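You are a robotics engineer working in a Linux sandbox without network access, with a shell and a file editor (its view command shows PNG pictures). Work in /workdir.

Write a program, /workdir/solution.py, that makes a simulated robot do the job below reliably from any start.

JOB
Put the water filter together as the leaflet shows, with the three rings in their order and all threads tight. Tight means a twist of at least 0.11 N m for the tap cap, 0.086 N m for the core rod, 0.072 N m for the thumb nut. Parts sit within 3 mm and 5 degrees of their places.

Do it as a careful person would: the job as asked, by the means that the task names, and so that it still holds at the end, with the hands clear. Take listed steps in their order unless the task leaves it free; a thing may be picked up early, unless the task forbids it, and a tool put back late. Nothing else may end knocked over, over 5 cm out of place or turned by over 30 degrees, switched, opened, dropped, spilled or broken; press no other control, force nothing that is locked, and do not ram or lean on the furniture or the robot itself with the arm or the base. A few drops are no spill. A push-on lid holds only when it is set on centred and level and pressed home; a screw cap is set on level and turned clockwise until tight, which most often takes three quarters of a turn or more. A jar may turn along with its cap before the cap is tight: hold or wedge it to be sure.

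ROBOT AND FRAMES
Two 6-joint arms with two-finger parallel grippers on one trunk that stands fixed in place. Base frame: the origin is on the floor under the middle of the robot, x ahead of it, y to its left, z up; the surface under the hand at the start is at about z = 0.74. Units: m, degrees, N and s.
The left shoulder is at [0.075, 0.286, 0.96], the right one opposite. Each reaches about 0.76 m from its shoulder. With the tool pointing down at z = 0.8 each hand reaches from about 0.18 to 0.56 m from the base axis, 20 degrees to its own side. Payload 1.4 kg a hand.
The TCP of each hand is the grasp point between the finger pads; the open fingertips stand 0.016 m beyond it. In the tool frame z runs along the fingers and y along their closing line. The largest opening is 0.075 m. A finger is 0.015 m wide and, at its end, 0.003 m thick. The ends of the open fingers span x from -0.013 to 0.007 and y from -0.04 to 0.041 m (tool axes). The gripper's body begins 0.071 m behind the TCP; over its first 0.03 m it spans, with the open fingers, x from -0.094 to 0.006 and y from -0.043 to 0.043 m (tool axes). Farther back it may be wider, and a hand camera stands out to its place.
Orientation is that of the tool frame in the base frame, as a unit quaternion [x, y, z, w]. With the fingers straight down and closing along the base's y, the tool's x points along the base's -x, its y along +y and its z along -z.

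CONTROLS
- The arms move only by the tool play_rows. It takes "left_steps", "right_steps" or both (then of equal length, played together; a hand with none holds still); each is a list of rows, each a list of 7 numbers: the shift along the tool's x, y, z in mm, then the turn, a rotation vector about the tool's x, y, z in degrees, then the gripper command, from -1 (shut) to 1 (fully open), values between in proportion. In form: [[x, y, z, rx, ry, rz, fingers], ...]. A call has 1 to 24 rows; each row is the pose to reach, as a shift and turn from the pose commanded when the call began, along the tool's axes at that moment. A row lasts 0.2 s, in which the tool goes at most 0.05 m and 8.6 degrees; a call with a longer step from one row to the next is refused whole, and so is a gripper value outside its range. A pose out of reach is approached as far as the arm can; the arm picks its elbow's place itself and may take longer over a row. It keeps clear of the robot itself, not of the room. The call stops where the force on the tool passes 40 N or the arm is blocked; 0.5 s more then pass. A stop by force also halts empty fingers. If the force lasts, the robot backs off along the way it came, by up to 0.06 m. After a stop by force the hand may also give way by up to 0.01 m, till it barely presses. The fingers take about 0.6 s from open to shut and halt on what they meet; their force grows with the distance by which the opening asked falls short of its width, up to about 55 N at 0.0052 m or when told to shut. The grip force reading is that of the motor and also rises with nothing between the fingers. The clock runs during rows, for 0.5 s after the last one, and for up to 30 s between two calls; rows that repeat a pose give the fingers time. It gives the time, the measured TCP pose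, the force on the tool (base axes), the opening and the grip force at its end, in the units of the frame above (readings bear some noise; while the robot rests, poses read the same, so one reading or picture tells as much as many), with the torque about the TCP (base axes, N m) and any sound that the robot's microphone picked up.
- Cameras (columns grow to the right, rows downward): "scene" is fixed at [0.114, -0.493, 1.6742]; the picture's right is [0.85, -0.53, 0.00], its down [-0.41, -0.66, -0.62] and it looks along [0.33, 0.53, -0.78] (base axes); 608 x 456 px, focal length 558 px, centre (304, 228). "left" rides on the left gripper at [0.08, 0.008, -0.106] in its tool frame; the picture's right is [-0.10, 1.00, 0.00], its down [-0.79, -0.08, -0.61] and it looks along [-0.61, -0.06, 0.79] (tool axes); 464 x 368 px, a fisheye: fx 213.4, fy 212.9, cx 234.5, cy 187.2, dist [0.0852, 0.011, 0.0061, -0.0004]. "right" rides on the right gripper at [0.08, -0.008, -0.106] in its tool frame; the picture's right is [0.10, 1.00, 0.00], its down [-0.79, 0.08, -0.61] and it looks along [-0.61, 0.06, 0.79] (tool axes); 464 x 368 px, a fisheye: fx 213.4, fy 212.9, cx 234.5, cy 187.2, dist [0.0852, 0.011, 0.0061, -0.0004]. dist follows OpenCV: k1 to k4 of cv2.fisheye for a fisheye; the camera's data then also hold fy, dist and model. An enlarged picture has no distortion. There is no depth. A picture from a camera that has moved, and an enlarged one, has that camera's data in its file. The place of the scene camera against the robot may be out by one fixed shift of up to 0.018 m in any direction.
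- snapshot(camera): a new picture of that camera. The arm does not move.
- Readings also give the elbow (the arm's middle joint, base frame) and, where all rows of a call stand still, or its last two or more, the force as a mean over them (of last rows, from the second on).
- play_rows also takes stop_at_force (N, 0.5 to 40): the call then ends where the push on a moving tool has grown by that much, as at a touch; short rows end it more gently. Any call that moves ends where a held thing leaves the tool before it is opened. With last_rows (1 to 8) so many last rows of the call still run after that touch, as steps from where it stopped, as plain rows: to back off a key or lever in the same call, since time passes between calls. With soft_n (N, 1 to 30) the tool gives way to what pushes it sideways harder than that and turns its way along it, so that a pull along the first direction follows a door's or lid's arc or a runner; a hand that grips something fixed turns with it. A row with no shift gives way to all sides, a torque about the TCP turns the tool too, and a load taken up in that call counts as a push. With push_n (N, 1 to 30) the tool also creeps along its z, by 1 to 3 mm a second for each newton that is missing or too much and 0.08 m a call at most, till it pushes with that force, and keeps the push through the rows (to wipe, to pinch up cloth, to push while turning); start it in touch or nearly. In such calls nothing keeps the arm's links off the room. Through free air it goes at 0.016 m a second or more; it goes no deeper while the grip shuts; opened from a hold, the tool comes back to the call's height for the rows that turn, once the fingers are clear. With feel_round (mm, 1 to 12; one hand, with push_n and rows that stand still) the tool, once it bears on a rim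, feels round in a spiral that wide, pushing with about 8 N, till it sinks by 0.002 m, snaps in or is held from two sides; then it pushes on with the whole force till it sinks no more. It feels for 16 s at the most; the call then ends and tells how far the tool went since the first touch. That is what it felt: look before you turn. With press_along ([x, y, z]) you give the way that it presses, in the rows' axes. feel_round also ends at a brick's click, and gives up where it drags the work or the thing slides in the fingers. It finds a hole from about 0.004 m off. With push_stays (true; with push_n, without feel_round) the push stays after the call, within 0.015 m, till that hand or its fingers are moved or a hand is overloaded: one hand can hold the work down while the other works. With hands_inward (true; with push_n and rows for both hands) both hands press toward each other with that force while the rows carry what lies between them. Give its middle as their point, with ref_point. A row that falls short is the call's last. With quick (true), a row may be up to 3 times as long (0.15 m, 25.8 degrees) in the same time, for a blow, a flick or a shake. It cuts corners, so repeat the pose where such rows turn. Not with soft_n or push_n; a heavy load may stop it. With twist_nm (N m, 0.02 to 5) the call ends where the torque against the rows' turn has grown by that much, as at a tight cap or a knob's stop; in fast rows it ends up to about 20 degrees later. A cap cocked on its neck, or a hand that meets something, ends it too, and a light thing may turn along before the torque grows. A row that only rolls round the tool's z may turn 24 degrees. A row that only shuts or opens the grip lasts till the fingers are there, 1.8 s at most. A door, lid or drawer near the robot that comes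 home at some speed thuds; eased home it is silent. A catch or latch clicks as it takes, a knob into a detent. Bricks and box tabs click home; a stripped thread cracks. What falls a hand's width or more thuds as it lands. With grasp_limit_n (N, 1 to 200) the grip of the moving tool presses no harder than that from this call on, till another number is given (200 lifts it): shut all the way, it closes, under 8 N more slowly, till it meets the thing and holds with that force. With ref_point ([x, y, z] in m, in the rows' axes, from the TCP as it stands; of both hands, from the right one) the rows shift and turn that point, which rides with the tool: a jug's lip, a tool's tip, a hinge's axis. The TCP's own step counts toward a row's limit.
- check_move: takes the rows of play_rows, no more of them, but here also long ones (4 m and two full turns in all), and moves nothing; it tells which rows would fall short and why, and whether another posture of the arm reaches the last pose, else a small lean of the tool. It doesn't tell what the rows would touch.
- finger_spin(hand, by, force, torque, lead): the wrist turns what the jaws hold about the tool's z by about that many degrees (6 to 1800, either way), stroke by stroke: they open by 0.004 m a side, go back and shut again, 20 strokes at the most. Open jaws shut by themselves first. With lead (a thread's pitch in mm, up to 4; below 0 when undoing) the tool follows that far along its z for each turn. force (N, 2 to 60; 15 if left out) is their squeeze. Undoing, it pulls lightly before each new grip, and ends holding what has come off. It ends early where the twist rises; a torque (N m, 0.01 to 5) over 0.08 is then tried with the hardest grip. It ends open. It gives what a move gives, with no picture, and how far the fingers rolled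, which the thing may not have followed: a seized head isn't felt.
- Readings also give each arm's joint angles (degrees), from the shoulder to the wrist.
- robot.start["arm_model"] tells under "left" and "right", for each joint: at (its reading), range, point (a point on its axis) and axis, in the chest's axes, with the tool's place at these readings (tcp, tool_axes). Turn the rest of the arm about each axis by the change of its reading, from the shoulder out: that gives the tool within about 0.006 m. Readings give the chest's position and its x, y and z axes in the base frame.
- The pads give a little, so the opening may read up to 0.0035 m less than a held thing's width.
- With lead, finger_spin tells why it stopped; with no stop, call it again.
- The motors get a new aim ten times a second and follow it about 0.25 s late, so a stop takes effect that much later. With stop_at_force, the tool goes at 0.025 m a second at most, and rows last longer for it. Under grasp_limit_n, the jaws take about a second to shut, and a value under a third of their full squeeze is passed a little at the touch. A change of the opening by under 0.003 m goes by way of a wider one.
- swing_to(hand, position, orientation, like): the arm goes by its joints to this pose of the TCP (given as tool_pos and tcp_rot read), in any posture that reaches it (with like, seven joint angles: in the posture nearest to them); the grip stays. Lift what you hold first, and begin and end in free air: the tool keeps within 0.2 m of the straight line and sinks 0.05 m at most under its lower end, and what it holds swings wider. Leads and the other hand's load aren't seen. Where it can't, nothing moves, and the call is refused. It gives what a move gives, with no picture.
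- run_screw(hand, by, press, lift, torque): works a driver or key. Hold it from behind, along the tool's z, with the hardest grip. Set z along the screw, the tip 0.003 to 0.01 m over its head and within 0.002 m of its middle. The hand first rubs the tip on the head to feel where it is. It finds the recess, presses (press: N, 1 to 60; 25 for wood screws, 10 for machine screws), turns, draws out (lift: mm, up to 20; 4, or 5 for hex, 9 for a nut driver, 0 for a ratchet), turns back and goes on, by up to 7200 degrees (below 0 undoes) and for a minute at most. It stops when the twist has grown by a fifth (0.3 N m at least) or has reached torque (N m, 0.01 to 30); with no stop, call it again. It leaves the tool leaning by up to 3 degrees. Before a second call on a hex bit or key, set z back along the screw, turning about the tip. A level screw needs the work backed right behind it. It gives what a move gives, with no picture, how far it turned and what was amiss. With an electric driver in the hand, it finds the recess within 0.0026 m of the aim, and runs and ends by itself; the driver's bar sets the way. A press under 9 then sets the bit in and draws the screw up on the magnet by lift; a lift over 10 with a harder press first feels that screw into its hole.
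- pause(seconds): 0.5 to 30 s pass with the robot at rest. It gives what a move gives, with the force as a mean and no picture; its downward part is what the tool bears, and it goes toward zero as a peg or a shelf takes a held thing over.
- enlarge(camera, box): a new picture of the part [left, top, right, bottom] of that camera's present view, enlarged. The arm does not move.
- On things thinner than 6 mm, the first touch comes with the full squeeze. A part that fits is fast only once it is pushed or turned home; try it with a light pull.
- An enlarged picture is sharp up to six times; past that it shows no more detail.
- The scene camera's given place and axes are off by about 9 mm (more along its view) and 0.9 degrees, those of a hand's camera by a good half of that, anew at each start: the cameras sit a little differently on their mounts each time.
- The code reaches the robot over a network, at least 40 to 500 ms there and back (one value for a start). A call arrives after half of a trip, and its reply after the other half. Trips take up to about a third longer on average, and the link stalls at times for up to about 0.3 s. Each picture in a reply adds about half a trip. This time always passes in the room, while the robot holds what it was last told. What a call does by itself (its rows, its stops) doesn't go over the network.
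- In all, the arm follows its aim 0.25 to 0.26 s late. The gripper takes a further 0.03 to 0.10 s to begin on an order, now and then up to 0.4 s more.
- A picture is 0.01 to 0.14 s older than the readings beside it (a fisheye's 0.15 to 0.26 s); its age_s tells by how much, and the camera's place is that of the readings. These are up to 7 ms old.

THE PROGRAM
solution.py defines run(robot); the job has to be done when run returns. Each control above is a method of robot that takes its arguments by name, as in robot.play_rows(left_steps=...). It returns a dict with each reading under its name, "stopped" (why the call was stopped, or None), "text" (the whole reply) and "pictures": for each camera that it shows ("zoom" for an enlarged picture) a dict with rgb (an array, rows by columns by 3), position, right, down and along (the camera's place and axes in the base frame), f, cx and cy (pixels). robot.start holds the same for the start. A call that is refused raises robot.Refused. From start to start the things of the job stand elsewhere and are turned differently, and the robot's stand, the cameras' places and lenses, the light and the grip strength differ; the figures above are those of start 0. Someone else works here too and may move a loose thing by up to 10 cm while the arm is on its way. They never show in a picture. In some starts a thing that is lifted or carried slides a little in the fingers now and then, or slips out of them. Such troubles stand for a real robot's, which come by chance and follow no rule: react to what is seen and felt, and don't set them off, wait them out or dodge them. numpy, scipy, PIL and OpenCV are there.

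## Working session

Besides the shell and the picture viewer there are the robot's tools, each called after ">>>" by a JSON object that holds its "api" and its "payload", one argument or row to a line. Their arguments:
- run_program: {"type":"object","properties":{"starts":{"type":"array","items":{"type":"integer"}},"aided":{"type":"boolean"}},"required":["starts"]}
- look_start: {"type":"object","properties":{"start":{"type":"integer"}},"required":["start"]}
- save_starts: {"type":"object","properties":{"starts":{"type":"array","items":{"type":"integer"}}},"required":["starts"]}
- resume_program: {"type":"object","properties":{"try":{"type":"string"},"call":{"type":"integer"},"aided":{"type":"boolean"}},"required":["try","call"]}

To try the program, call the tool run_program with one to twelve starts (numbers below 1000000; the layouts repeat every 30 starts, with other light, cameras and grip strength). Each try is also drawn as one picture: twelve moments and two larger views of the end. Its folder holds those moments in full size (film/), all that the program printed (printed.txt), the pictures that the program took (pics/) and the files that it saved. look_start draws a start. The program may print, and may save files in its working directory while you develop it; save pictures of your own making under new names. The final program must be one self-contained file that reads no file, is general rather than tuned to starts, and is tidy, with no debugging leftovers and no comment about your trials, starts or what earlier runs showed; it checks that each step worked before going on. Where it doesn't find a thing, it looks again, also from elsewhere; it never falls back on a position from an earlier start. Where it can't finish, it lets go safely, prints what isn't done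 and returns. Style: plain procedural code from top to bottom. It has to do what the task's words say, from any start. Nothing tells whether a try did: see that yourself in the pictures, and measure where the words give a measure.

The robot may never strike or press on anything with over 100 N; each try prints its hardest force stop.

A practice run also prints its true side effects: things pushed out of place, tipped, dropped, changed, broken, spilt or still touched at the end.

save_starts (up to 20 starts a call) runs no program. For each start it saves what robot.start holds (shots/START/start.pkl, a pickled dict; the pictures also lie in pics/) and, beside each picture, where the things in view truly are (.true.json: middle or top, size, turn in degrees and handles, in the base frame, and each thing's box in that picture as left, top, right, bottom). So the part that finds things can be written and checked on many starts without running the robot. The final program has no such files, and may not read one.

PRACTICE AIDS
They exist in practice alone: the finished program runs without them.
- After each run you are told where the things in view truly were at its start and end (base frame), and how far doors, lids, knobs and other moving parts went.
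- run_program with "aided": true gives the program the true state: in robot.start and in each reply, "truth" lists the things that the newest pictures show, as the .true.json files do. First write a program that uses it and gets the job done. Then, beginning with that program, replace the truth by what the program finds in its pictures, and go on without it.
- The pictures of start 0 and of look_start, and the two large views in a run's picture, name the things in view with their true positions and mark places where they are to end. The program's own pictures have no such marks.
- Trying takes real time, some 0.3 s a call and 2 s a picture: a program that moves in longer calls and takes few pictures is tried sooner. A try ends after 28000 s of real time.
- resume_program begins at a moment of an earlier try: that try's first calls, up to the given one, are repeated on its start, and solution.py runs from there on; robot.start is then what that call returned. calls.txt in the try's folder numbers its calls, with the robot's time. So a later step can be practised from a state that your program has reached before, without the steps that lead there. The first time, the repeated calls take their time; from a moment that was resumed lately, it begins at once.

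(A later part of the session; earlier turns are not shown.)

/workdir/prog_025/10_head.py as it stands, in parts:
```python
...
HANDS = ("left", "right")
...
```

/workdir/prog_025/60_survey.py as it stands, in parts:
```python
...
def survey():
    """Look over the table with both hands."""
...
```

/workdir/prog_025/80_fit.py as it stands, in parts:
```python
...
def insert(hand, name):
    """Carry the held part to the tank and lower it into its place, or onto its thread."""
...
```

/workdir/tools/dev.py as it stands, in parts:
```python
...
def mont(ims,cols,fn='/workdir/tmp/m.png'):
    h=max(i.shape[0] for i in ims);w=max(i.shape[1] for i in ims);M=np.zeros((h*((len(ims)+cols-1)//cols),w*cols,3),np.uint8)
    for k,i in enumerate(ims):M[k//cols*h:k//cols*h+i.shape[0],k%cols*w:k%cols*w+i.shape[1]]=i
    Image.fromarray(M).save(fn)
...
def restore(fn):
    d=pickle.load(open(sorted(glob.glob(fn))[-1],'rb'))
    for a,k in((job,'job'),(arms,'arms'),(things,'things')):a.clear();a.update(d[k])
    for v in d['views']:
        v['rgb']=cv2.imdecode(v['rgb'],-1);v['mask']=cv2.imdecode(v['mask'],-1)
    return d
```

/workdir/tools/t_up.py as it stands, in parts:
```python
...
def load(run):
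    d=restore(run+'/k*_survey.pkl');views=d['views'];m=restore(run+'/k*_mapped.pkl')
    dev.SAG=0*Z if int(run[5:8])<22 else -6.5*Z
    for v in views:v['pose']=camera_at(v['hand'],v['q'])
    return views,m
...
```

```bash
cd /workdir && cat prog/40_find.py prog/60_survey.py; head -40 runs/025_start121/out.txt | cut -c1-170; ls runs/025_start121 | head -30
```

```text
# ---------------------------------------------------------------- finding things

def likeness(rgb, ranges):
    hsv = cv2.cvtColor(rgb.astype(np.float32) / 255, cv2.COLOR_RGB2HSV)
    out = 1
    for k, ((low, high), soft) in enumerate(zip(ranges, (5, 0.1, 0.12))):
        off = np.abs((hsv[..., k] - (low + high) / 2 + 180) % 360 - 180) - (high - low) / 2
        out = out * np.clip(1 - off / soft, 0, 1)
    return out


def colour_share(view, name, T, covers=()):
    """How much of the part's visible surface has its colour, and how many square pixels of it are in view."""
    s, around = np.array(SECTION[name], float), about(Z, np.arange(0, 360, 15))[:, :3, 0]
    points, areas = [], []
    for (r0, z0), (r1, z1) in zip(s, s[1:]):
        for r, z in np.linspace((r0, z0), (r1, z1), 7)[1::2]:
            points.append(r * around + z * Z)
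            areas.append(((z1 - z0) * around - (r1 - r0) * Z) * r * np.radians(15) / 3)
    points, eye = np.vstack(points), apply(inverse(T), place(view["pose"]))
    size = (np.vstack(areas) * unit(eye - points)).sum(1) * view["f"][0] ** 2 / ((eye - points) ** 2).sum(1)
    uv = project(view, apply(T, points))
    size = np.maximum(size, 0) * shown(view, uv) * ~covered(view, apply(T, points), [(model_of(name), T), *covers])
    like = likeness(sample(view["rgb"], uv[None]), COLOUR[PART[name]["colour"]])[0]
    return like @ size / (size.sum() + 1e-9), size.sum()


def table_grid(cell):
    x, y = np.meshgrid(*(np.arange(low, high, cell, np.float32) for low, high in FIELD.T))
    return np.dstack([x, y, 0 * x + TABLE + 2])


def rim_match(view, grid, name, r, z):
    """For each cell of the grid, how well the picture shows this rim of the part standing there, and how much."""
    cell, uv = grid[0, 1, 0] - grid[0, 0, 0], project(view, grid + z * Z)
    rgb, valid = sample(view["rgb"], uv), shown(view, uv)
    field = edge_field(rgb, valid)
    if name in SLIM:
        n = unit(np.cross(grid - place(view["pose"]), Z))[..., :2]
        upright = np.maximum(field[0] * (n[..., 0] ** 2 - n[..., 1] ** 2) + 2 * field[1] * n[..., 0] * n[..., 1], 0)
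        cells, blue = (grid - grid[0, 0])[..., :2] / cell, cv2.blur(rgb[..., 2] * np.float32(SLIM[name]), (3, 3))
        beside = np.maximum(*(sample(blue, cells + side * n * (r + 5) / cell) for side in (-1, 1)))
        edges = np.sqrt(np.multiply(*(sample(upright, cells + side * n * r / cell) for side in (-1, 1))))
        edges *= np.clip((blue - beside + 5) / 25, 0, 1)
    else:
        ring = about(Z, np.arange(0, 360, 3))[:, :2, 0]
        edges = edge_match(field, ring * r / cell, ring)
    tint = likeness(rgb, COLOUR[PART[name]["colour"]]) if z < 70 else 1
    away = np.hypot(*np.mgrid[-int(r / cell):int(r / cell) + 1, -int(r / cell):int(r / cell) + 1]) * cell
    band = ((away < r - 1) & (away > r - 7)).astype(np.float32)
    tinted, share = (cv2.filter2D(image.astype(np.float32), -1, band / band.sum()) for image in (tint * valid, valid))
    return np.maximum(edges * tinted, 0) / np.maximum(share, 0.5) ** 2, share


def spots(views, name, count):
    """The places on the table where the part's rims and colour show best in all the pictures together."""
    rims = PART[name]["rims"]
    grid = table_grid(max(2.0, rims[0][0] ** 0.5 / 2))
    total, seen = np.zeros((2,) + grid.shape[:2])
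    for view in views:
        coarse = grid[::8, ::8]
        rows, columns = np.nonzero(shown(view, project(view, coarse))
                                   & (np.linalg.norm(coarse - place(view["pose"]), axis=2) < 600))
        if len(rows) > 8:
            cut = np.s_[8 * rows.min():8 * rows.max() + 8, 8 * columns.min():8 * columns.max() + 8]
            scores, shares = zip(*(rim_match(view, grid[cut], name, r, z) for r, z in rims))
            weight = (np.min(shares, 0) * 400 / np.linalg.norm(grid[cut] - place(view["pose"]), axis=2)) ** 2
            total[cut] += weight * np.prod(np.add(scores, 0.01), 0) ** (0.5 / len(rims))
            seen[cut] += weight
    score, found = total / (seen + 0.5), []
    for _ in range(count):
        best = grid.reshape(-1, 3)[score.argmax()]
        found.append(shift(best))
        score[np.linalg.norm(grid - best, axis=2) < rims[0][0] + 10] = 0
    return found


def tap_way(views, T):
    """The tank's pose, turned so that its tap lies where the pictures show it."""
    angles, score = np.arange(0, 360, 2), 0
    points, tangents = outline([("tap", TAP)], TAP + 1000 * Z, 0.003)
    for view in views:
        poses = shift(place(T)) @ about(Z, angles)
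        uv, ahead = (project(view, np.array([apply(P, p) for P in poses])) for p in (points, points + tangents))
        t = unit(ahead - uv)
        straight, slanted = (sample(f, uv) for f in edge_field(view["rgb"], view["mask"] == 0))
        edges = straight * (t[..., 1] ** 2 - t[..., 0] ** 2) - 2 * slanted * t[..., 0] * t[..., 1]
        pipe = project(view, np.array([apply(P, np.linspace(75 * X, TAP, 8) + 55 * Z) for P in poses]))
        white = likeness(sample(view["rgb"], pipe), COLOUR["white"]).mean(1)
        score = score + (edges * shown(view, uv)).mean(1) * white
    return shift(place(T)) @ about(Z, angles[np.argmax(score)])


def tap_score(views, T, covers=()):
    """How well the pictures show the tap where this pose of the tank has it."""
    base, _, tap, *fitted = model_of("tank")
    return fit(views, [tap], T, (1.5, 0.01, 0.01), (1.5, 1), [*covers, ([base, *fitted], T)])[1]


def candidates(views, name, loose, count):
    """Poses at which the part may stand, the likeliest first, each with how well it fits."""
    found = []
    for T in spots(views, name, count):
        T, score, _ = fit(views, model_of(name), tap_way(views, T) if name == "tank" else T, loose, (2, 1.4, 1, 0.7))
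        if name == "tank" and tap_score(views, T) < 0.33:
            score /= 2
        share, size = np.array([colour_share(view, name, T) for view in views]).T
        found.append((score * (share @ size) / (size.sum() + 5), T))
    return sorted(found, key=lambda c: -c[0])


def note_sighting(view, name, T, cov):
    """Keep a sighting of a part that stands on the table, for the calibration."""
    thing = things.setdefault(name, {"pose": T, "state": "loose"})
    if thing.get("mark") is None:
        thing["mark"] = len(job["marks"])
        job["marks"].append(np.r_[place(T)[:2], TABLE if name == "tank" else TABLE + 2])
        job["levels"].append((job["marks"][-1][2], 0.3 if name == "tank" else 2.0))
    sight = place(T) - place(view["pose"])
    cov = cov[:5, :5] + np.diag([2e-6 * sight @ sight] * 3 + [0.2] * 2)
    cov[:3, :3] += 5e-5 * np.outer(sight, sight)
    job["sightings"].append({"hand": view["hand"], "q": view["q"], "mark": thing["mark"],
                             "seen": inverse(view["pose"]) @ T, "weight": inverse(np.linalg.cholesky(cov))})


def calibrate(scales=(4, 3)):
    """Find the arms' errors and the parts' places that agree best with all sightings; stray ones count little."""
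    usual = np.r_[0, 0, 0, 0, -1, np.zeros(10)]
    spread = np.r_[12, 6, 5, 0.4, 0.6, 0.2, 0.5, 0.8, 0.8, 2, 2, 3, 0.4, 0.4, 0.3]
    levels = np.array(job["levels"])
    x = np.r_[arms["left"]["error"], arms["right"]["error"], np.ravel(job["marks"])]
    known = np.r_[spread, spread, np.c_[np.full((len(levels), 2), 300), levels[:, 1]].ravel()] ** -2.0
    prior = np.r_[usual, usual, np.c_[np.array(job["marks"])[:, :2], levels[:, 0]].ravel()]
    for scale in scales:
        H, b = np.diag(known), known * (prior - x)
        for first, hand in zip((0, 15), HANDS):
            own = [s for s in job["sightings"] if s["hand"] == hand]
            if not own:
                continue
            q, mark, seen, weight = (np.array([s[key] for s in own]) for key in ("q", "mark", "seen", "weight"))
            T = camera_at(hand, q, (x[first:first + 15] + 1e-3 * np.eye(16, 15))[:, None]) @ seen
            columns = 30 + 3 * mark[:, None] + np.arange(3)
            miss = np.einsum("nij,knj->nik", weight, np.dstack([place(T) - x[columns], turn_to_upright(T)]))
            J = np.zeros((len(own), 5, len(x)))
            J[..., first:first + 15] = 1e3 * (miss[..., :15] - miss[..., 15:])
            np.put_along_axis(J, columns[:, None].repeat(5, 1), -weight[..., :3], 2)
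            trust = (1 + (miss[..., 15] ** 2).sum(1) / scale ** 2)[:, None] ** -0.5
            J = (J * trust[..., None]).reshape(-1, len(x))
            H, b = H + J.T @ J, b - J.T @ (miss[..., 15] * trust).ravel()
        x = x + np.linalg.solve(H, b)
    arms["left"]["error"], arms["right"]["error"], job["marks"] = x[:15], x[15:30], list(x[30:].reshape(-1, 3))
    for thing in things.values():
        if thing.get("mark") is not None:
            thing["pose"] = shift(job["marks"][thing["mark"]]) @ about(Z, heading(thing["pose"][:3, 0]))


def turn_to_upright(T):
    """How far the pose leans, as turns about x and y."""
    return np.degrees(np.cross(Z, T[..., :3, 2])[..., :2])


def forget_sightings():
    job.update(sightings=[], marks=[], levels=[])
    things.clear()


def others(*names):
    """Models and poses of all things but these and those in a hand."""
    return [(model_of(name), thing["pose"]) for name, thing in things.items()
            if name not in names and (thing["state"] == "loose" or thing["state"] == "lost" and name == "tank")]


def note_all(views):
    """Sight every loose part in each picture, and calibrate the arms by that."""
    for view in views:
        for name, thing in things.items():
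            if thing["state"] == "loose" and lean(thing["pose"]) < 10:
                T, score, cov = fit([view], model_of(name), thing["pose"], (15, 5, 3), (2, 1.2, 0.7), others(name))
                share, size = colour_share(view, name, T, others(name))
                if score * share > 0.25 and size > 25:
                    note_sighting(view, name, T, cov)
    calibrate((10, 5, 3))
    for view in views:
        view["pose"] = camera_at(view["hand"], view["q"])


def assign(views, names, least=0.3):
    """Give each of these parts its best place in the pictures, and no place to two parts."""
    found = [(score, name, T) for name in names for score, T in candidates(views, name, (2, 0.3, 3), 16 if name in SLIM else 5)]
    for score, name, T in sorted(found, key=lambda c: -c[0]):
        taken = any(np.linalg.norm((place(T) - place(thing["pose"]))[:2]) < radius(name) + radius(other) - 5
                    for other, thing in things.items() if thing["state"] == "loose")
        log("   candidate", name, round(score, 2), place(T), "taken" * taken, "had" * (name in things)) if score > (0.35 if taken else 0.2) else 0  #DEV
        if things.get(name, {}).get("state", "lost") == "lost" and score > least and not taken:
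            things[name] = {"pose": shift(place(T)) @ about(Z, heading(T[:3, 0])), "state": "loose"}


def radius(name):
    return max(r for r, _ in SECTION[name])


def map_table(views):
    """Calibrate the arms roughly by the most striking parts, then find all parts and calibrate by them."""
    forget_sightings()
    for name in ("deck", "gasket", "red ring", "yellow ring", "black ring", "plate", "cap", "sleeve", "lid", "tank"):
        found = [(view, *candidates([view], name, (15, 3, 3), 3)[0]) for view in views]
        found = [(view, T) for view, score, T in found if score > 0.3]
        for view, T in found:
            if sum(np.linalg.norm(place(T) - place(other)) < 70 for _, other in found) > len(found) / 2:
                note_sighting(view, name, *fit([view], model_of(name), T, (15, 5, 3), (0.7,))[::2])
    if len(things) < 4:
        raise RuntimeError("the parts are not in sight")
    calibrate((100, 50, 25, 12, 6, 4, 3))
    for view in views:
        view["pose"] = camera_at(view["hand"], view["q"])
    forget_sightings()
    assign(views, PART)
    note_all(views)


def map_ground(views):
    """For each cell of the table, how far it is from where bare table ends; below zero on a tray or the like."""
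    grid, votes, seen = table_grid(4), 0, 0
    for view in views:
        uv = project(view, grid)
        blocked = np.zeros_like(view["mask"])
        for model, T in others():
            fill_hull(blocked, project(view, apply(T, corners(model, 16))))
        weight = shown(view, uv) & (sample(cv2.dilate(blocked, np.ones((5, 5))), uv) == 0)
        weight = weight * (400 / np.linalg.norm(grid - place(view["pose"]), axis=2)) ** 2
        votes, seen = votes + weight * likeness(sample(view["rgb"], uv), COLOUR["wood"]), seen + weight
    wood = cv2.medianBlur((votes > 0.5 * seen).astype(np.uint8), 3)
    known = cv2.erode((seen > 0).astype(np.uint8), np.ones((3, 3)))
    ends = [np.rot90(carried_on(np.rot90(wood, k), np.rot90(known, k)), -k) for k in range(4)]
    bare = cv2.medianBlur(ends[0] & ends[2] | ends[1] & ends[3], 5)
    job["ground"] = 4 * (cv2.distanceTransform(bare, cv2.DIST_L2, 5) - cv2.distanceTransform(1 - bare, cv2.DIST_L2, 5))


def carried_on(image, known):
    """The image with each unknown cell filled from the nearest known one above it."""
    return np.take_along_axis(image, np.maximum.accumulate(np.arange(len(known))[:, None] * known), 0)


def ground(points):
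    return sample(job["ground"], (points[..., :2] - FIELD[0]) / 4)


def fill_hull(image, uv):
    cv2.fillConvexPoly(image, cv2.convexHull(np.clip(uv, -3000, 3000).astype(np.int32)), 1)


def hand_mask(view, gap):
    """The pixels that the hand's own fingers and body cover."""
    mask, own = np.zeros_like(view["mask"]), dict(view, pose=arms[view["hand"]]["mount"])
    root, knee, end, front, back, far = FINGER
    pads = [[knee, knee * [1, 0, 1], end, front, back, far], [root, root * [1, 0, 1], knee, knee * [1, 0, 1], far, [-94, 0, -62]]]
    solids = [(np.array(pad) + gap / 2 * Y) * [1, side, 1] for pad in pads for side in (-1, 1)]
    solids.append(np.array([[x, y, z] for x in (-94, 8) for y in (-48, 48) for z in (-70, -170)]))
    for solid in solids:
        fill_hull(mask, project(own, (solid[:, None] + solid).reshape(-1, 3) / 2))
    return cv2.dilate(mask, np.ones((3, 3)), iterations=int(view["f"][0] / 130) + 1)


def stance(hand, x, y, z, yaw, pitch):
    """A tool pose for the right hand, or its mirror image for the left; pitch leans the fingers outward."""
    side = 1 if hand == "right" else -1
    return shift([x, side * y, TABLE + z]) @ about(Z, side * yaw) @ about(Y, 180 - pitch)


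def home(hand):
    return stance(hand, *VIEWPOINTS[-1])


def rest(hand):
    """Take this hand out of the other one's way."""
    if np.linalg.norm(place(tool_at(hand)) - place(home(hand))) > 40:
        travel(hand, home(hand))


def set_up(robot):
    job.clear()
    job.update(robot=robot, fitted=[], turned=0, misses=[])
    forget_sightings()
    chest = pose(np.array(robot.start["chest axes"]).T, 1000 * np.array(robot.start["chest position"]))
    for hand, side in zip(HANDS, (1, -1)):
        lens = as_view(robot.start["pictures"][hand])
        mount = inverse(read_pose(robot.start, hand)) @ lens["pose"]
        arms[hand] = {"base": chest @ shift([60, 300 * side, 0]), "error": np.zeros(15), "lens": lens,
                      "given mount": mount, "mount": mount, "balance": np.eye(3), "opening": WIDE_OPEN,
                      "load": None, "droop": 0, "rounds": 0}
    note_reply(robot.start)
    for arm in arms.values():
        arm.update(aim=arm["q"], trail=arm["q"])


def look_round(hand):
    """Pictures of the table from all this hand's viewpoints, each time round from a little elsewhere."""
    arm, views = arms[hand], []
    aside = np.sin(arm["rounds"] * np.array([4, 2, 0, 1, 0])) * [20, 50, 0, -30, 0]
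    arm["rounds"] += 1
    for viewpoint in VIEWPOINTS + aside:
        T = stance(hand, *viewpoint)
        if clearance(hand, joints_for(hand, T), WIDE_OPEN, others(), tool_at(other_hand(hand)), arm["load"]) > 10:
            travel(hand, T, None if arm["load"] else WIDE_OPEN)
            views += [look(hand), look(hand, box=(132, 20, 332, 220))]
    return views


def survey():
    """Look over the table with both hands."""
    views = []
    first, second = sorted(HANDS, key=lambda hand: abs(tool_at(hand)[1, 3]))
    rest(second)
    for hand in (first, second):
        for viewpoint in VIEWPOINTS:
            travel(hand, stance(hand, *viewpoint), WIDE_OPEN)
            if find_fingers(hand):
                break
        else:
            raise RuntimeError("a hand camera does not show its fingers")
        balance_colours(hand)
        views += look_round(hand)
    keep("survey", views)  #DEV
    map_table(views)
    map_ground(views)
    for name in PART:
        things.setdefault(name, {"pose": np.eye(4), "state": "lost"})
[3 4]      still moving [-0.8  0.1 -0.3]
[4 4]   fingers left [1.4 0.9 2.7] 0.86
[7 6]      still moving [-0.9  0.1 -0.3]
[23 17]      still moving [0.2 0.8 0.3]
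[24 17]   fingers right [-0.5  1.7 13.3] 0.82
[27 19]      still moving [0.1 1.  0.3]
[31 21]      still moving [0.4 0.3 0.9]
[38 26]      still moving [0.5 0.6 0.7]
[42 28]      still moving [0.2 0.8 0.2]
[44 28]    candidate plate 0.67 [271.9 293.4 742.5]  
[44 28]    candidate lid 0.6 [452.2 170.6 743.8]  
[44 28]    candidate sleeve 0.52 [254.8 -13.9 741.4]  
[44 28]    candidate deck 0.45 [300.6 169.8 742.1]  
[44 28]    candidate lid 0.44 [298.9 172.3 748.2] taken had
[44 28]    candidate plunger 0.43 [ 354.  -116.6  741.5]  
[44 28]    candidate nut 0.43 [660.5 132.7 741.2]  
[44 28]    candidate red ring 0.42 [ 325.8 -259.7  745.7]  
[44 28]    candidate upper tank 0.41 [463.2 326.5 743.5]  
[44 28]    candidate cap 0.4 [ 382.5 -453.4  746.2]  
[44 28]    candidate tank 0.39 [458.7 -11.8 740.2]  
[44 28]    candidate rod 0.38 [ 478.8 -331.9  747. ]  
[44 28]    candidate nut 0.37 [ 268.9 -321.4  746.6]  had
[44 28]    candidate nut 0.36 [654.2  65.6 742. ]  had
[44 28]    candidate nut 0.27 [ 164.9 -403.5  741.7]  had
[44 28]    candidate rod 0.23 [644.4 114.7 741.5]  had
[44 28]    candidate rod 0.23 [668.7  84.6 738.6]  had
[44 28]    candidate rod 0.23 [673.9 154.3 741.3]  had
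[44 28]    candidate rod 0.23 [736.6 164.1 739.4]  had
[44 28]    candidate yellow ring 0.22 [ 647.3 -411.1  741.3]  
[44 28]    candidate rod 0.22 [771.9 162.7 742.9]  had
[44 28]    candidate nut 0.21 [ 517.1 -460.9  740.1]  had
[44 28]    candidate red ring 0.2 [647.2 416.6 742.4]  had
[49 63]      still moving [0.4 0.5 0.7]
[53 65]      still moving [0.5 0.9 0. ]
[73 81]      still moving [0.3 0.2 0.8]
[78 83] TROUBLE the gasket is nowhere in sight
[87 92]      still moving [0.7 0.7 0.2]
[91 94]      still moving [-0.7 -0.  -1.3]
[99 101]      still moving [0.2 0.8 0.5]
[106 106]      still moving [-0.9  0.3  0. ]
calls.txt
film
film.png
k0044_mapped.pkl
k0044_survey.pkl
k0078_trouble.pkl
k0114_trouble.pkl
k0147_trouble.pkl
k0182_trouble.pkl
k0219_trouble.pkl
k0252_trouble.pkl
k0286_trouble.pkl
k0319_trouble.pkl
k0351_trouble.pkl
out.txt
pics
printed.txt
solution.py
```

```bash
cd /workdir && cat tools/show.py | head -30; python tools/show.py 5 320 'runs/025_start121/k0044_survey' ; cat > tmp/t6.py <<'E'
import sys;sys.path.insert(0,'tools')
from dev import *
import pickle
for f in sorted(glob.glob('runs/025_*/k*survey.pkl')):
    d=pickle.load(open(f,'rb'))
    print(f,[np.diag(d['arms'][h]['balance']).round(2) for h in HANDS])
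E
python tmp/t6.py
```

```text
# show.py COLS SIZE pkl[:view] ... : montage of kept views with fitted overlays
from dev import *
ims=[]
for a in sys.argv[3:]:
    g,_,k=a.partition(':')
    for f in sorted(glob.glob('runs/'+g+'*.pkl'))[:1 if k.endswith('f') else 99]:
        d=restore(f);n=os.path.basename(f)[6:-4].split('_',1)[-1].replace('_',' ');v=d['views'][int(k.rstrip('fn') or -1)]
        it=[(model_of(n),d['T'])] if 'T' in d and 'n' not in k else []
        if 'tank' in d and 'n' not in k:it.append((model_of('tank'),d['tank']))
        im=overlay(v,it);s=int(sys.argv[2])/im.shape[1];im=cv2.resize(im,None,fx=s,fy=s,interpolation=cv2.INTER_AREA)
        cv2.putText(im,f[14:-4],(3,12),0,.4,(255,0,255),1);ims.append(im)
mont(ims,int(sys.argv[1]))
runs/025_start120/k0042_survey.pkl [array([0.96, 1.  , 1.04]), array([0.95, 1.01, 1.05])]
runs/025_start121/k0044_survey.pkl [array([0.94, 1.01, 1.05]), array([0.95, 1.  , 1.06])]
runs/025_start122/k0046_survey.pkl [array([0.94, 1.  , 1.07]), array([1.  , 0.98, 1.02])]
runs/025_start123/k0042_survey.pkl [array([1.05, 0.97, 0.98]), array([0.92, 0.99, 1.1 ])]
runs/025_start124/k0039_survey.pkl [array([0.9 , 1.02, 1.09]), array([0.95, 1.01, 1.04])]
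runs/025_start125/k0038_survey.pkl [array([0.98, 0.99, 1.04]), array([0.98, 0.99, 1.03])]
runs/025_start127/k0048_survey.pkl [array([1.01, 0.99, 1.  ]), array([0.99, 0.99, 1.02])]
runs/025_start129/k0043_survey.pkl [array([0.96, 1.01, 1.03]), array([1.01, 1.01, 0.98])]
runs/025_start135/k0042_survey.pkl [array([1.12, 1.  , 0.9 ]), array([1.01, 1.01, 0.98])]
runs/025_start137/k0038_survey.pkl [array([0.97, 1.  , 1.03]), array([0.96, 1.01, 1.03])]
runs/025_start138/k0042_survey.pkl [array([0.98, 1.01, 1.01]), array([0.98, 1.  , 1.03])]
runs/025_start139/k0038_survey.pkl [array([0.98, 1.  , 1.02]), array([0.87, 1.01, 1.15])]Traceback (most recent call last):
  File "/workdir/tools/show.py", line 12, in <module>
    mont(ims,int(sys.argv[1]))
    ~~~~^^^^^^^^^^^^^^^^^^^^^^
  File "/workdir/tools/dev.py", line 16, in mont
    h=max(i.shape[0] for i in ims);w=max(i.shape[1] for i in ims);M=np.zeros((h*((len(ims)+cols-1)//cols),w*cols,3),np.uint8)
ValueError: max() iterable argument is empty
```

View /workdir/tmp/m.png

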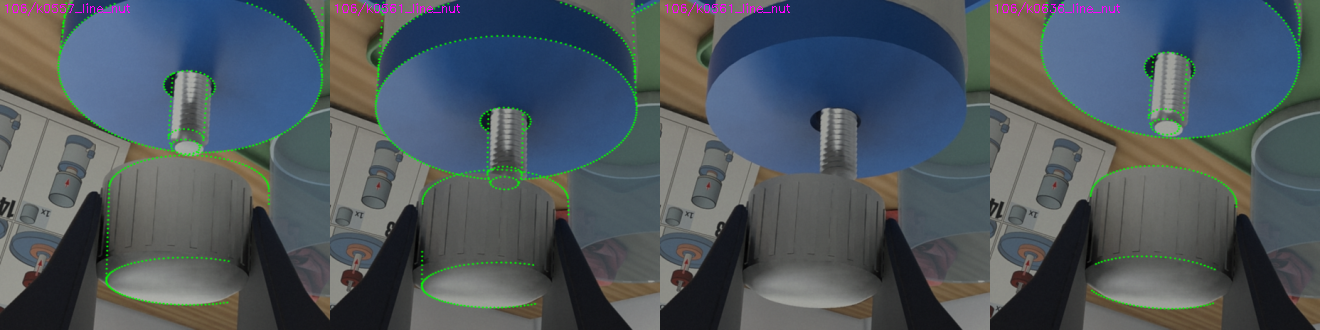

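```bash
cd /workdir && cat tools/dev.py; cat > tmp/t7.py <<'E'
import sys;sys.path.insert(0,'tools')
from dev import *
d=restore('runs/025_start121/k0044_survey.pkl')
mont([cv2.resize(v['rgb'],None,fx=.7,fy=.7,interpolation=cv2.INTER_AREA) for v in d['views'][10:]],5)
E
python tmp/t7.py
```

```text
# offline helpers: loads prog/*.py into one namespace
import os
os.environ['OMP_NUM_THREADS']=os.environ['OPENBLAS_NUM_THREADS']='1'
import glob,pickle,json,sys,time
from PIL import Image
for f in sorted(glob.glob('/workdir/prog/[0-8]*.py')):exec(compile(open(f).read(),f,'exec'))
np.set_printoptions(precision=2,suppress=True,linewidth=200)
def log(*a):print(*a)
def show(*a,**k):pass
NM={'tap plunger':'plunger','tap cap':'cap','thumb nut':'nut','core rod':'rod','mineral ring':'red ring','sand ring':'yellow ring','carbon ring':'black ring','gasket':'gasket','end plate':'plate','ceramic sleeve':'sleeve','filter deck':'deck','filter lid':'lid','upper tank':'upper tank','lower tank':'tank'}
def true_pose(t):
    p=np.array(t['centre'])*1000;p[2]=t['foot_top_z'][0]*1000
    if t['name']=='lower tank':return shift(p)@about(Z,t['yaw']-90)@shift(-23*X)
    return shift(p)
def mont(ims,cols,fn='/workdir/tmp/m.png'):
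    h=max(i.shape[0] for i in ims);w=max(i.shape[1] for i in ims);M=np.zeros((h*((len(ims)+cols-1)//cols),w*cols,3),np.uint8)
    for k,i in enumerate(ims):M[k//cols*h:k//cols*h+i.shape[0],k%cols*w:k%cols*w+i.shape[1]]=i
    Image.fromarray(M).save(fn)
def overlay(view,items,sc=1):
    im=cv2.resize(view['rgb'],None,fx=sc,fy=sc,interpolation=cv2.INTER_CUBIC)
    for m,T in items:
        for u in model_edges(view,m,T,spacing=6/sc)[1]:cv2.circle(im,tuple(np.rint(((u+.5)*sc-.5)*16).astype(int)),12,(0,255,0),-1,cv2.LINE_AA,4)
    return im
def load_old(run):
    L=pickle.load(open(run+'/log.pkl','rb'));fs=[f for f in sorted(glob.glob(run+'/pics/*.png')) if '/000_' not in f]
    T={};out=[];k=0
    for l in L:
        for x in l[2].get('truth',[]):
            if x['name'] in NM:T.setdefault(NM[x['name']],true_pose(x))
        if 'left_tool_pos' in l[2]:last=l[2]
        if l[3]:
            pic=dict(list(l[3].values())[0]);pic['rgb']=np.array(Image.open(fs[k]).convert('RGB'));v=as_view(pic);v.update(tag=l[5],cam=l[1]['camera'],file=fs[k],read=last);out.append(v);k+=1
    return out,T
def restore(fn):
    d=pickle.load(open(sorted(glob.glob(fn))[-1],'rb'))
    for a,k in((job,'job'),(arms,'arms'),(things,'things')):a.clear();a.update(d[k])
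    for v in d['views']:
        v['rgb']=cv2.imdecode(v['rgb'],-1);v['mask']=cv2.imdecode(v['mask'],-1)
    return d
```

View /workdir/tmp/m.png

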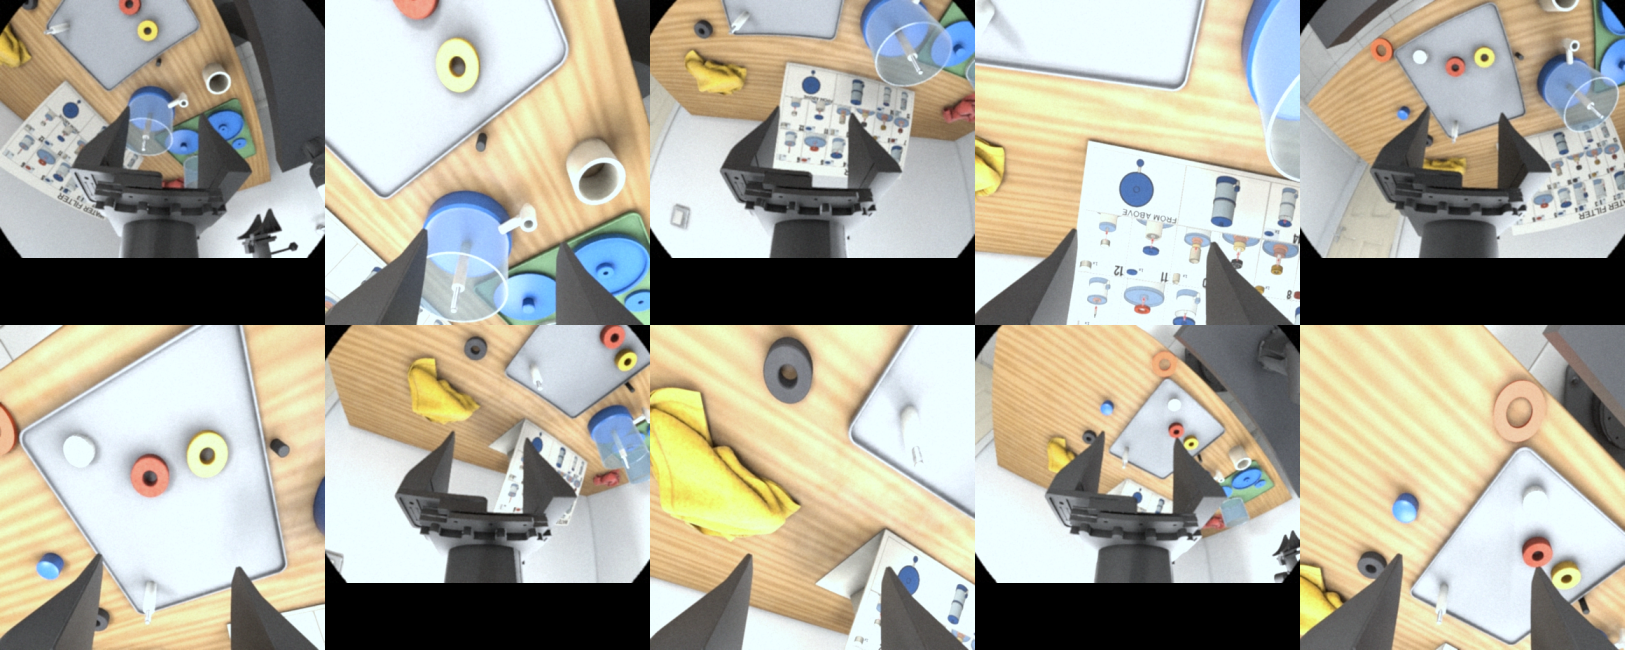

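>>> {"api": "save_starts", "payload": {
  "starts": [150,151,152,153,154,155,156,157,158,159,160,161,162,163,164,165,166,167,168,169]
}}

```text
shots/150: start.pkl, pics/000_scene.true.json, pics/000_right.true.json, pics/000_left.true.json
shots/151: start.pkl, pics/000_scene.true.json, pics/000_right.true.json, pics/000_left.true.json
shots/152: start.pkl, pics/000_scene.true.json, pics/000_right.true.json, pics/000_left.true.json
shots/153: start.pkl, pics/000_scene.true.json, pics/000_right.true.json, pics/000_left.true.json
shots/154: start.pkl, pics/000_scene.true.json, pics/000_right.true.json, pics/000_left.true.json
shots/155: start.pkl, pics/000_scene.true.json, pics/000_right.true.json, pics/000_left.true.json
shots/156: start.pkl, pics/000_scene.true.json, pics/000_right.true.json, pics/000_left.true.json
shots/157: start.pkl, pics/000_scene.true.json, pics/000_right.true.json, pics/000_left.true.json
shots/158: start.pkl, pics/000_scene.true.json, pics/000_right.true.json, pics/000_left.true.json
shots/159: start.pkl, pics/000_scene.true.json, pics/000_right.true.json, pics/000_left.true.json
shots/160: start.pkl, pics/000_scene.true.json, pics/000_right.true.json, pics/000_left.true.json
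shots/161: start.pkl, pics/000_scene.true.json, pics/000_right.true.json, pics/000_left.true.json
shots/162: start.pkl, pics/000_scene.true.json, pics/000_right.true.json, pics/000_left.true.json
shots/163: start.pkl, pics/000_scene.true.json, pics/000_right.true.json, pics/000_left.true.json
shots/164: start.pkl, pics/000_scene.true.json, pics/000_right.true.json, pics/000_left.true.json
shots/165: start.pkl, pics/000_scene.true.json, pics/000_right.true.json, pics/000_left.true.json
shots/166: start.pkl, pics/000_scene.true.json, pics/000_right.true.json, pics/000_left.true.json
shots/167: start.pkl, pics/000_scene.true.json, pics/000_right.true.json, pics/000_left.true.json
shots/168: start.pkl, pics/000_scene.true.json, pics/000_right.true.json, pics/000_left.true.json
shots/169: start.pkl, pics/000_scene.true.json, pics/000_right.true.json, pics/000_left.true.json
```

```bash
cd /workdir; cat prog/30_vision.py; cat tools/t_map3.py; ls -d runs/*/k*survey.pkl | wc -l
```

```text
# ---------------------------------------------------------------- pictures and models

def as_view(picture):
    axes = Rotation.from_matrix(np.array([picture["right"], picture["down"], picture["along"]]).T).as_matrix()
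    return {"rgb": np.ascontiguousarray(picture["rgb"]), "pose": pose(axes, 1000 * np.array(picture["position"])),
            "f": np.array([picture["f"], picture.get("fy", picture["f"])]),
            "c": np.array([picture["cx"], picture["cy"]]) - 0.5,
            "dist": picture["dist"] if picture.get("model") == "fisheye" else None,
            "mask": np.zeros(picture["rgb"].shape[:2], np.uint8)}


def project(view, points):
    v = (points - view["pose"][:3, 3]) @ view["pose"][:3, :3]
    if view["dist"] is None:
        return v[..., :2] / np.maximum(v[..., 2:], 1) * view["f"] + view["c"]
    side = np.hypot(v[..., 0], v[..., 1]) + 1e-9
    angle = np.arctan2(side, v[..., 2])
    bent = np.where(angle < 1.5, angle * np.polyval([*view["dist"][::-1], 1], angle ** 2), 3)
    return v[..., :2] * (bent / side)[..., None] * view["f"] + view["c"]


def sample(image, uv):
    flat = np.asarray(uv, np.float32).reshape(len(uv), -1, 2)
    out = cv2.remap(image, flat, None, cv2.INTER_LINEAR, borderMode=cv2.BORDER_REPLICATE)
    return out.reshape(uv.shape[:-1] + image.shape[2:])


def shown(view, uv):
    """Which pixels lie in the picture and are not behind the hand."""
    inside = np.all((uv > 3) & (uv < np.array(view["mask"].shape[::-1]) - 4), axis=-1)
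    return inside & (sample(view["mask"], uv) == 0)


def model_of(name):
    """A model is a list of round pieces with their offsets, or else an array of edge points and their tangents."""
    model = [(name, 0 * X)] + PIECES.get(name, [])
    for part in job["fitted"] if name == "tank" else ():
        model += [(piece, at + seat_of(part)) for piece, at in model_of(part)]
    return model


def seat_of(name):
    """Where a part belongs, in the tank's frame."""
    return TAP * (name in ON_TAP) + PART[name]["seat"] * Z


def corners(model, count=8):
    around = about(Z, np.arange(count) * 360 / count)[:, :3, 0]
    return np.vstack([at + r * around + z * Z for name, at in model for r, z in SECTION[name]])


def extent(model):
    """Middle and radius of a ball around the model."""
    points = model[0] if isinstance(model, np.ndarray) else corners(model)
    middle = (points.min(0) + points.max(0)) / 2
    return middle, np.linalg.norm(points - middle, axis=1).max()


def hidden(model, points, eye):
    """Which points the model's opaque pieces hide from the eye, all in the model's frame."""
    out = np.zeros(len(points), bool)
    rays = unit(eye - points)
    for name, at in model:
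        s = np.array(SECTION[name], float)
        off = np.cross(points - at - s[:, 1].max() / 2 * Z, rays)
        near = ~out & (np.linalg.norm(off, axis=1) < np.hypot(s[:, 0].max(), s[:, 1].max() / 2))
        if name in CLEAR or not near.any():
            continue
        r0, z0, dr, dz = s[:-1, 0], s[:-1, 1], np.diff(s[:, 0]), np.diff(s[:, 1])
        x, d, flat = points[near] - at, rays[near], dz == 0
        xx, xd, dd = ((a[:, :2] * b[:, :2]).sum(1)[:, None] for a, b in ((x, x), (x, d), (d, d)))
        with np.errstate(all="ignore"):
            t = (z0[flat] - x[:, 2:]) / d[:, 2:]
            along = (np.sqrt(xx + 2 * t * xd + t * t * dd) - r0[flat]) / dr[flat]
            hit = ((t > 0.15) & (along > 0) & (along < 1)).any(1)
            k = dr[~flat] / dz[~flat]
            r = r0[~flat] + k * (x[:, 2:] - z0[~flat])
            a, b, c = dd - (k * d[:, 2:]) ** 2, xd - r * k * d[:, 2:], xx - r * r
            root = np.sqrt(b * b - a * c)
            for t in ((-b - root) / a, (-b + root) / a):
                along = (x[:, 2:] + t * d[:, 2:] - z0[~flat]) / dz[~flat]
                hit |= ((t > 0.15) & (along >= 0) & (along <= 1)).any(1)
        out[near] = hit
    return out


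def covered(view, points, covers):
    """Which points lie behind other things, given as (model, pose)."""
    out = np.zeros(len(points), bool)
    for model, T in covers:
        out |= hidden(model, apply(inverse(T), points), apply(inverse(T), place(view["pose"])))
    return out


def outline(model, eye, angle):
    """Points and tangents of the edges that the eye sees, that many radians apart."""
    if isinstance(model, np.ndarray):
        return model
    points, tangents = [], []
    for name, at in model:
        s, e = SECTION[name], eye - at
        step = angle * np.linalg.norm(e - s[-2][1] * Z)
        for r, z in dict.fromkeys(s):
            if r > 0:
                a = np.linspace(0, 2 * np.pi, max(8, int(2 * np.pi * r / step)), endpoint=False)
                points.append(np.c_[r * np.cos(a), r * np.sin(a), 0 * a + z] + at)
                tangents.append(np.c_[-np.sin(a), np.cos(a), 0 * a])
        for (r0, z0), (r1, z1) in zip(s, s[1:]):
            graze = (r0 + (r1 - r0) * (e[2] - z0) / max(z1 - z0, 1e-6)) / (np.hypot(e[0], e[1]) + 1e-9)
            for side in (-1, 1) if z1 - z0 > step and abs(graze) < 1 else ():
                a = np.arctan2(e[1], e[0]) + side * np.arccos(graze)
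                low, high = (np.array([r * np.cos(a), r * np.sin(a), z]) for r, z in ((r0, z0), (r1, z1)))
                n = max(1, int(np.linalg.norm(np.cross(high - low, unit(e - low))) / step))
                points.append(np.linspace(low, high, 2 * n + 1)[1::2] + at)
                tangents.append(np.tile(unit(high - low), (n, 1)))
    points, tangents = np.vstack(points), np.vstack(tangents)
    seen = ~hidden(model, points, eye)
    return points[seen], tangents[seen]


def model_edges(view, model, T, covers=(), spacing=5.0):
    """The model's visible edge points, with their pixels and their normals in the picture."""
    points, tangents = outline(model, apply(inverse(T), place(view["pose"])), spacing / view["f"][0])
    uv = project(view, apply(T, points))
    normals = unit(project(view, apply(T, points + 0.05 * tangents)) - uv)[:, ::-1] * [1, -1]
    keep = shown(view, uv) & ~covered(view, apply(T, points), covers) if len(uv) else []
    return points[keep], uv[keep], normals[keep]


def edges_near(view, uv, normals, reach):
    """Offsets and strengths of the picture's edges along each normal."""
    if "soft" not in view:
        view["soft"] = cv2.GaussianBlur(view["rgb"].astype(np.float32), (0, 0), 0.8)
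    offsets = np.arange(-reach - 2, reach + 3.0)
    line = uv[:, None] + offsets[:, None] * normals[:, None]
    side = (normals[:, ::-1] * [1, -1])[:, None]
    colour = sum(sample(view["soft"], line + k * side) for k in (-1.5, 0, 1.5)) / 3
    slope = np.linalg.norm(colour[:, 2:] - colour[:, :-2], axis=2) / 2
    a, b, c = slope[:, :-2], slope[:, 1:-1], slope[:, 2:]
    peak = (b > a) & (b >= c) & (b > 1.5) & (b > 0.3 * cv2.dilate(slope, np.ones((1, 9)))[:, 1:-1])
    where = offsets[2:-2] + np.where(peak, 0.5 * (a - c) / np.minimum(a - 2 * b + c, -1e-6), 0)
    return where, np.where(peak, b * b / (b * b + 36), 0)


def fit(views, model, T, loose, widths=(5, 3, 2, 1.2, 0.8), covers=()):
    """The pose at which the model's edges lie on those of the pictures, the share that do, and its covariance.

    loose tells how well the pose was known: in mm, in degrees of lean and in degrees about the model's axis."""
    start, axis = T, np.outer(T[:3, 2], T[:3, 2])
    known = np.eye(6) / loose[0] ** 2
    known[3:, 3:] = (np.eye(3) - axis) / loose[1] ** 2 + axis / loose[2] ** 2
    for width in widths:
        found = []
        for view in views:
            points, uv, normals = model_edges(view, model, T, covers, 6 if view["dist"] is None else 2.5)
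            if len(points) > 5:
                found.append((view, points, uv, normals, *edges_near(view, uv, normals, int(3 * width + 2))))
        if not found:
            return T, 0.0, inverse(known)
        for _ in range(3):
            H, b, hits = known.copy(), known @ np.r_[place(start) - place(T), turn_of(start @ inverse(T))], []
            for view, points, uv, normals, where, strength in found:
                world = apply(T, points)
                along = (project(view, world + 0.01 * np.eye(4, 3)[:, None]) * normals).sum(2)
                slope = 100 * (along[:3] - along[3]).T
                J = np.c_[slope, np.radians(np.cross(world - place(T), slope))]
                miss = where - (along[3] - (uv * normals).sum(1))[:, None]
                like = strength * np.exp(-0.5 * (miss / width) ** 2)
                total = like.sum(1)
                weight = total / (total + 0.25) / (width + 0.5) ** 2
                H += J.T @ (J * weight[:, None])
                b += J.T @ (weight * (like * miss).sum(1) / (total + 1e-9))
                hits.append(like.max(1))
            step = np.linalg.solve(H, b)
            T = pose((turn(step[3:]) @ T)[:3, :3], place(T) + step[:3])
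    return T, np.concatenate(hits).mean(), inverse(H)


def edge_field(rgb, valid):
    """Edge strength and direction as two images, such that edges along a given line give a positive sum."""
    soft = cv2.GaussianBlur(rgb.astype(np.float32), (0, 0), 0.8)
    gx, gy = (cv2.Sobel(soft, cv2.CV_32F, a, 1 - a) / 8 for a in (1, 0))
    xx, yy, xy = (np.einsum("ijk,ijk->ij", a, b) for a, b in ((gx, gx), (gy, gy), (gx, gy)))
    gain = valid / (xx + yy + 30 + 0.5 * cv2.dilate(xx + yy, np.ones((3, 3))))
    return [cv2.GaussianBlur((g * gain).astype(np.float32), (0, 0), 1.0) for g in (xx - yy, 2 * xy)]


def edge_match(field, uv, normals):
    """For each pixel, how well edges at these offsets from it and with these normals agree with the field."""
    half, score = int(np.abs(uv).max()) + 1, 0
    for image, share in zip(field, (normals[:, 0] ** 2 - normals[:, 1] ** 2, 2 * normals[:, 0] * normals[:, 1])):
        stamp = np.zeros((2 * half + 1, 2 * half + 1), np.float32)
        np.add.at(stamp, tuple(np.rint(uv + half).astype(int).T[::-1]), share / len(uv))
        score = score + cv2.filter2D(image, -1, stamp, borderType=cv2.BORDER_CONSTANT)
    return score


def search(view, model, T, reach, depths=(0,), covers=(), sideways=np.inf):
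    """The pose, within reach across the line of sight, at which the model's outline matches best."""
    middle, radius = extent(model)
    eye, half = place(view["pose"]), 1.15 * radius + reach
    sight = apply(T, middle) - eye
    far, size = np.linalg.norm(sight), int(min(300, 90 * half / radius))
    across = unit(np.cross(view["pose"][:3, 1], sight))
    f, c = size / 2 / half * far, size // 2
    aimed = {"pose": pose(np.c_[across, np.cross(sight / far, across), sight / far], eye), "f": np.array([f, f]),
             "c": c, "dist": None, "mask": np.zeros((size, size), np.uint8)}
    u, v = np.meshgrid((np.arange(size) - c) / f, (np.arange(size) - c) / f)
    uv = project(view, apply(aimed["pose"], far * np.dstack([u, v, np.ones_like(u)])))
    smooth = cv2.GaussianBlur(view["rgb"], (0, 0), max(0.3, 0.4 * view["f"][0] / f))
    field, best = edge_field(sample(smooth, uv), shown(view, uv)), (0, T)
    for depth in depths:
        moved = shift(depth * sight / far) @ T
        _, uv, normals = model_edges(aimed, model, moved, covers, 1.5)
        if len(uv):
            score = edge_match(field, uv - c, normals) * (np.hypot(u, v) * far <= reach) * (np.abs(u) * far <= sideways)
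            k = score.argmax()
            if score.flat[k] > best[0]:
                best = score.flat[k], shift(aimed["pose"][:3, :2] @ [u.flat[k], v.flat[k]] * (far + depth)) @ moved
    return best[1]


def search_table(view, model, T, reach, spins, covers=()):
    """The pose, slid over the table within reach and turned by one of these angles, that matches best."""
    field, best = edge_field(view["rgb"], view["mask"] == 0), (0, T)
    steps = np.linspace(-reach, reach, 2 * int(3 * reach ** 0.5) + 1)
    moves = np.stack(np.meshgrid(steps, steps, 0), -1).reshape(-1, 3)
    for turned in T @ about(Z, spins):
        points, _, n = model_edges(view, model, turned, covers, 4)
        if len(points) > 5:
            uv = project(view, apply(turned, points) + moves[:, None])
            straight, slanted = (sample(image, uv) * shown(view, uv) for image in field)
            score = (straight * (n[:, 0] ** 2 - n[:, 1] ** 2) + 2 * slanted * n[:, 0] * n[:, 1]).mean(1)
            if score.max() > best[0]:
                best = score.max(), shift(moves[score.argmax()]) @ turned
    return best[1]
from dev import *
import dev
dev.log=lambda *a:0
from multiprocessing import Pool
def one(run):
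    m=restore(run+'/k*_mapped.pkl');old={n:place(t['pose']) for n,t in things.items() if t['state']=='loose'};d=restore(run+'/k*_survey.pkl');t=time.process_time();map_table(d['views']);t=time.process_time()-t
    E=np.array([place(t['pose'])-place(true_pose(m['truth'][n])) for n,t in things.items()]);O=np.array([p-place(true_pose(m['truth'][n])) for n,p in old.items()])
    return f"{run[5:]} n {len(things)} {t:.0f}s mean {E.mean(0)} max dev {np.abs(E-E.mean(0)).max(0)} old {O.mean(0)} {np.abs(O-O.mean(0)).max(0)}"
if __name__=='__main__':
    np.set_printoptions(precision=1);print(*Pool(2).map(one,sorted(sum([glob.glob('runs/'+a) for a in sys.argv[1:]],[]))),sep='\n')
87
```

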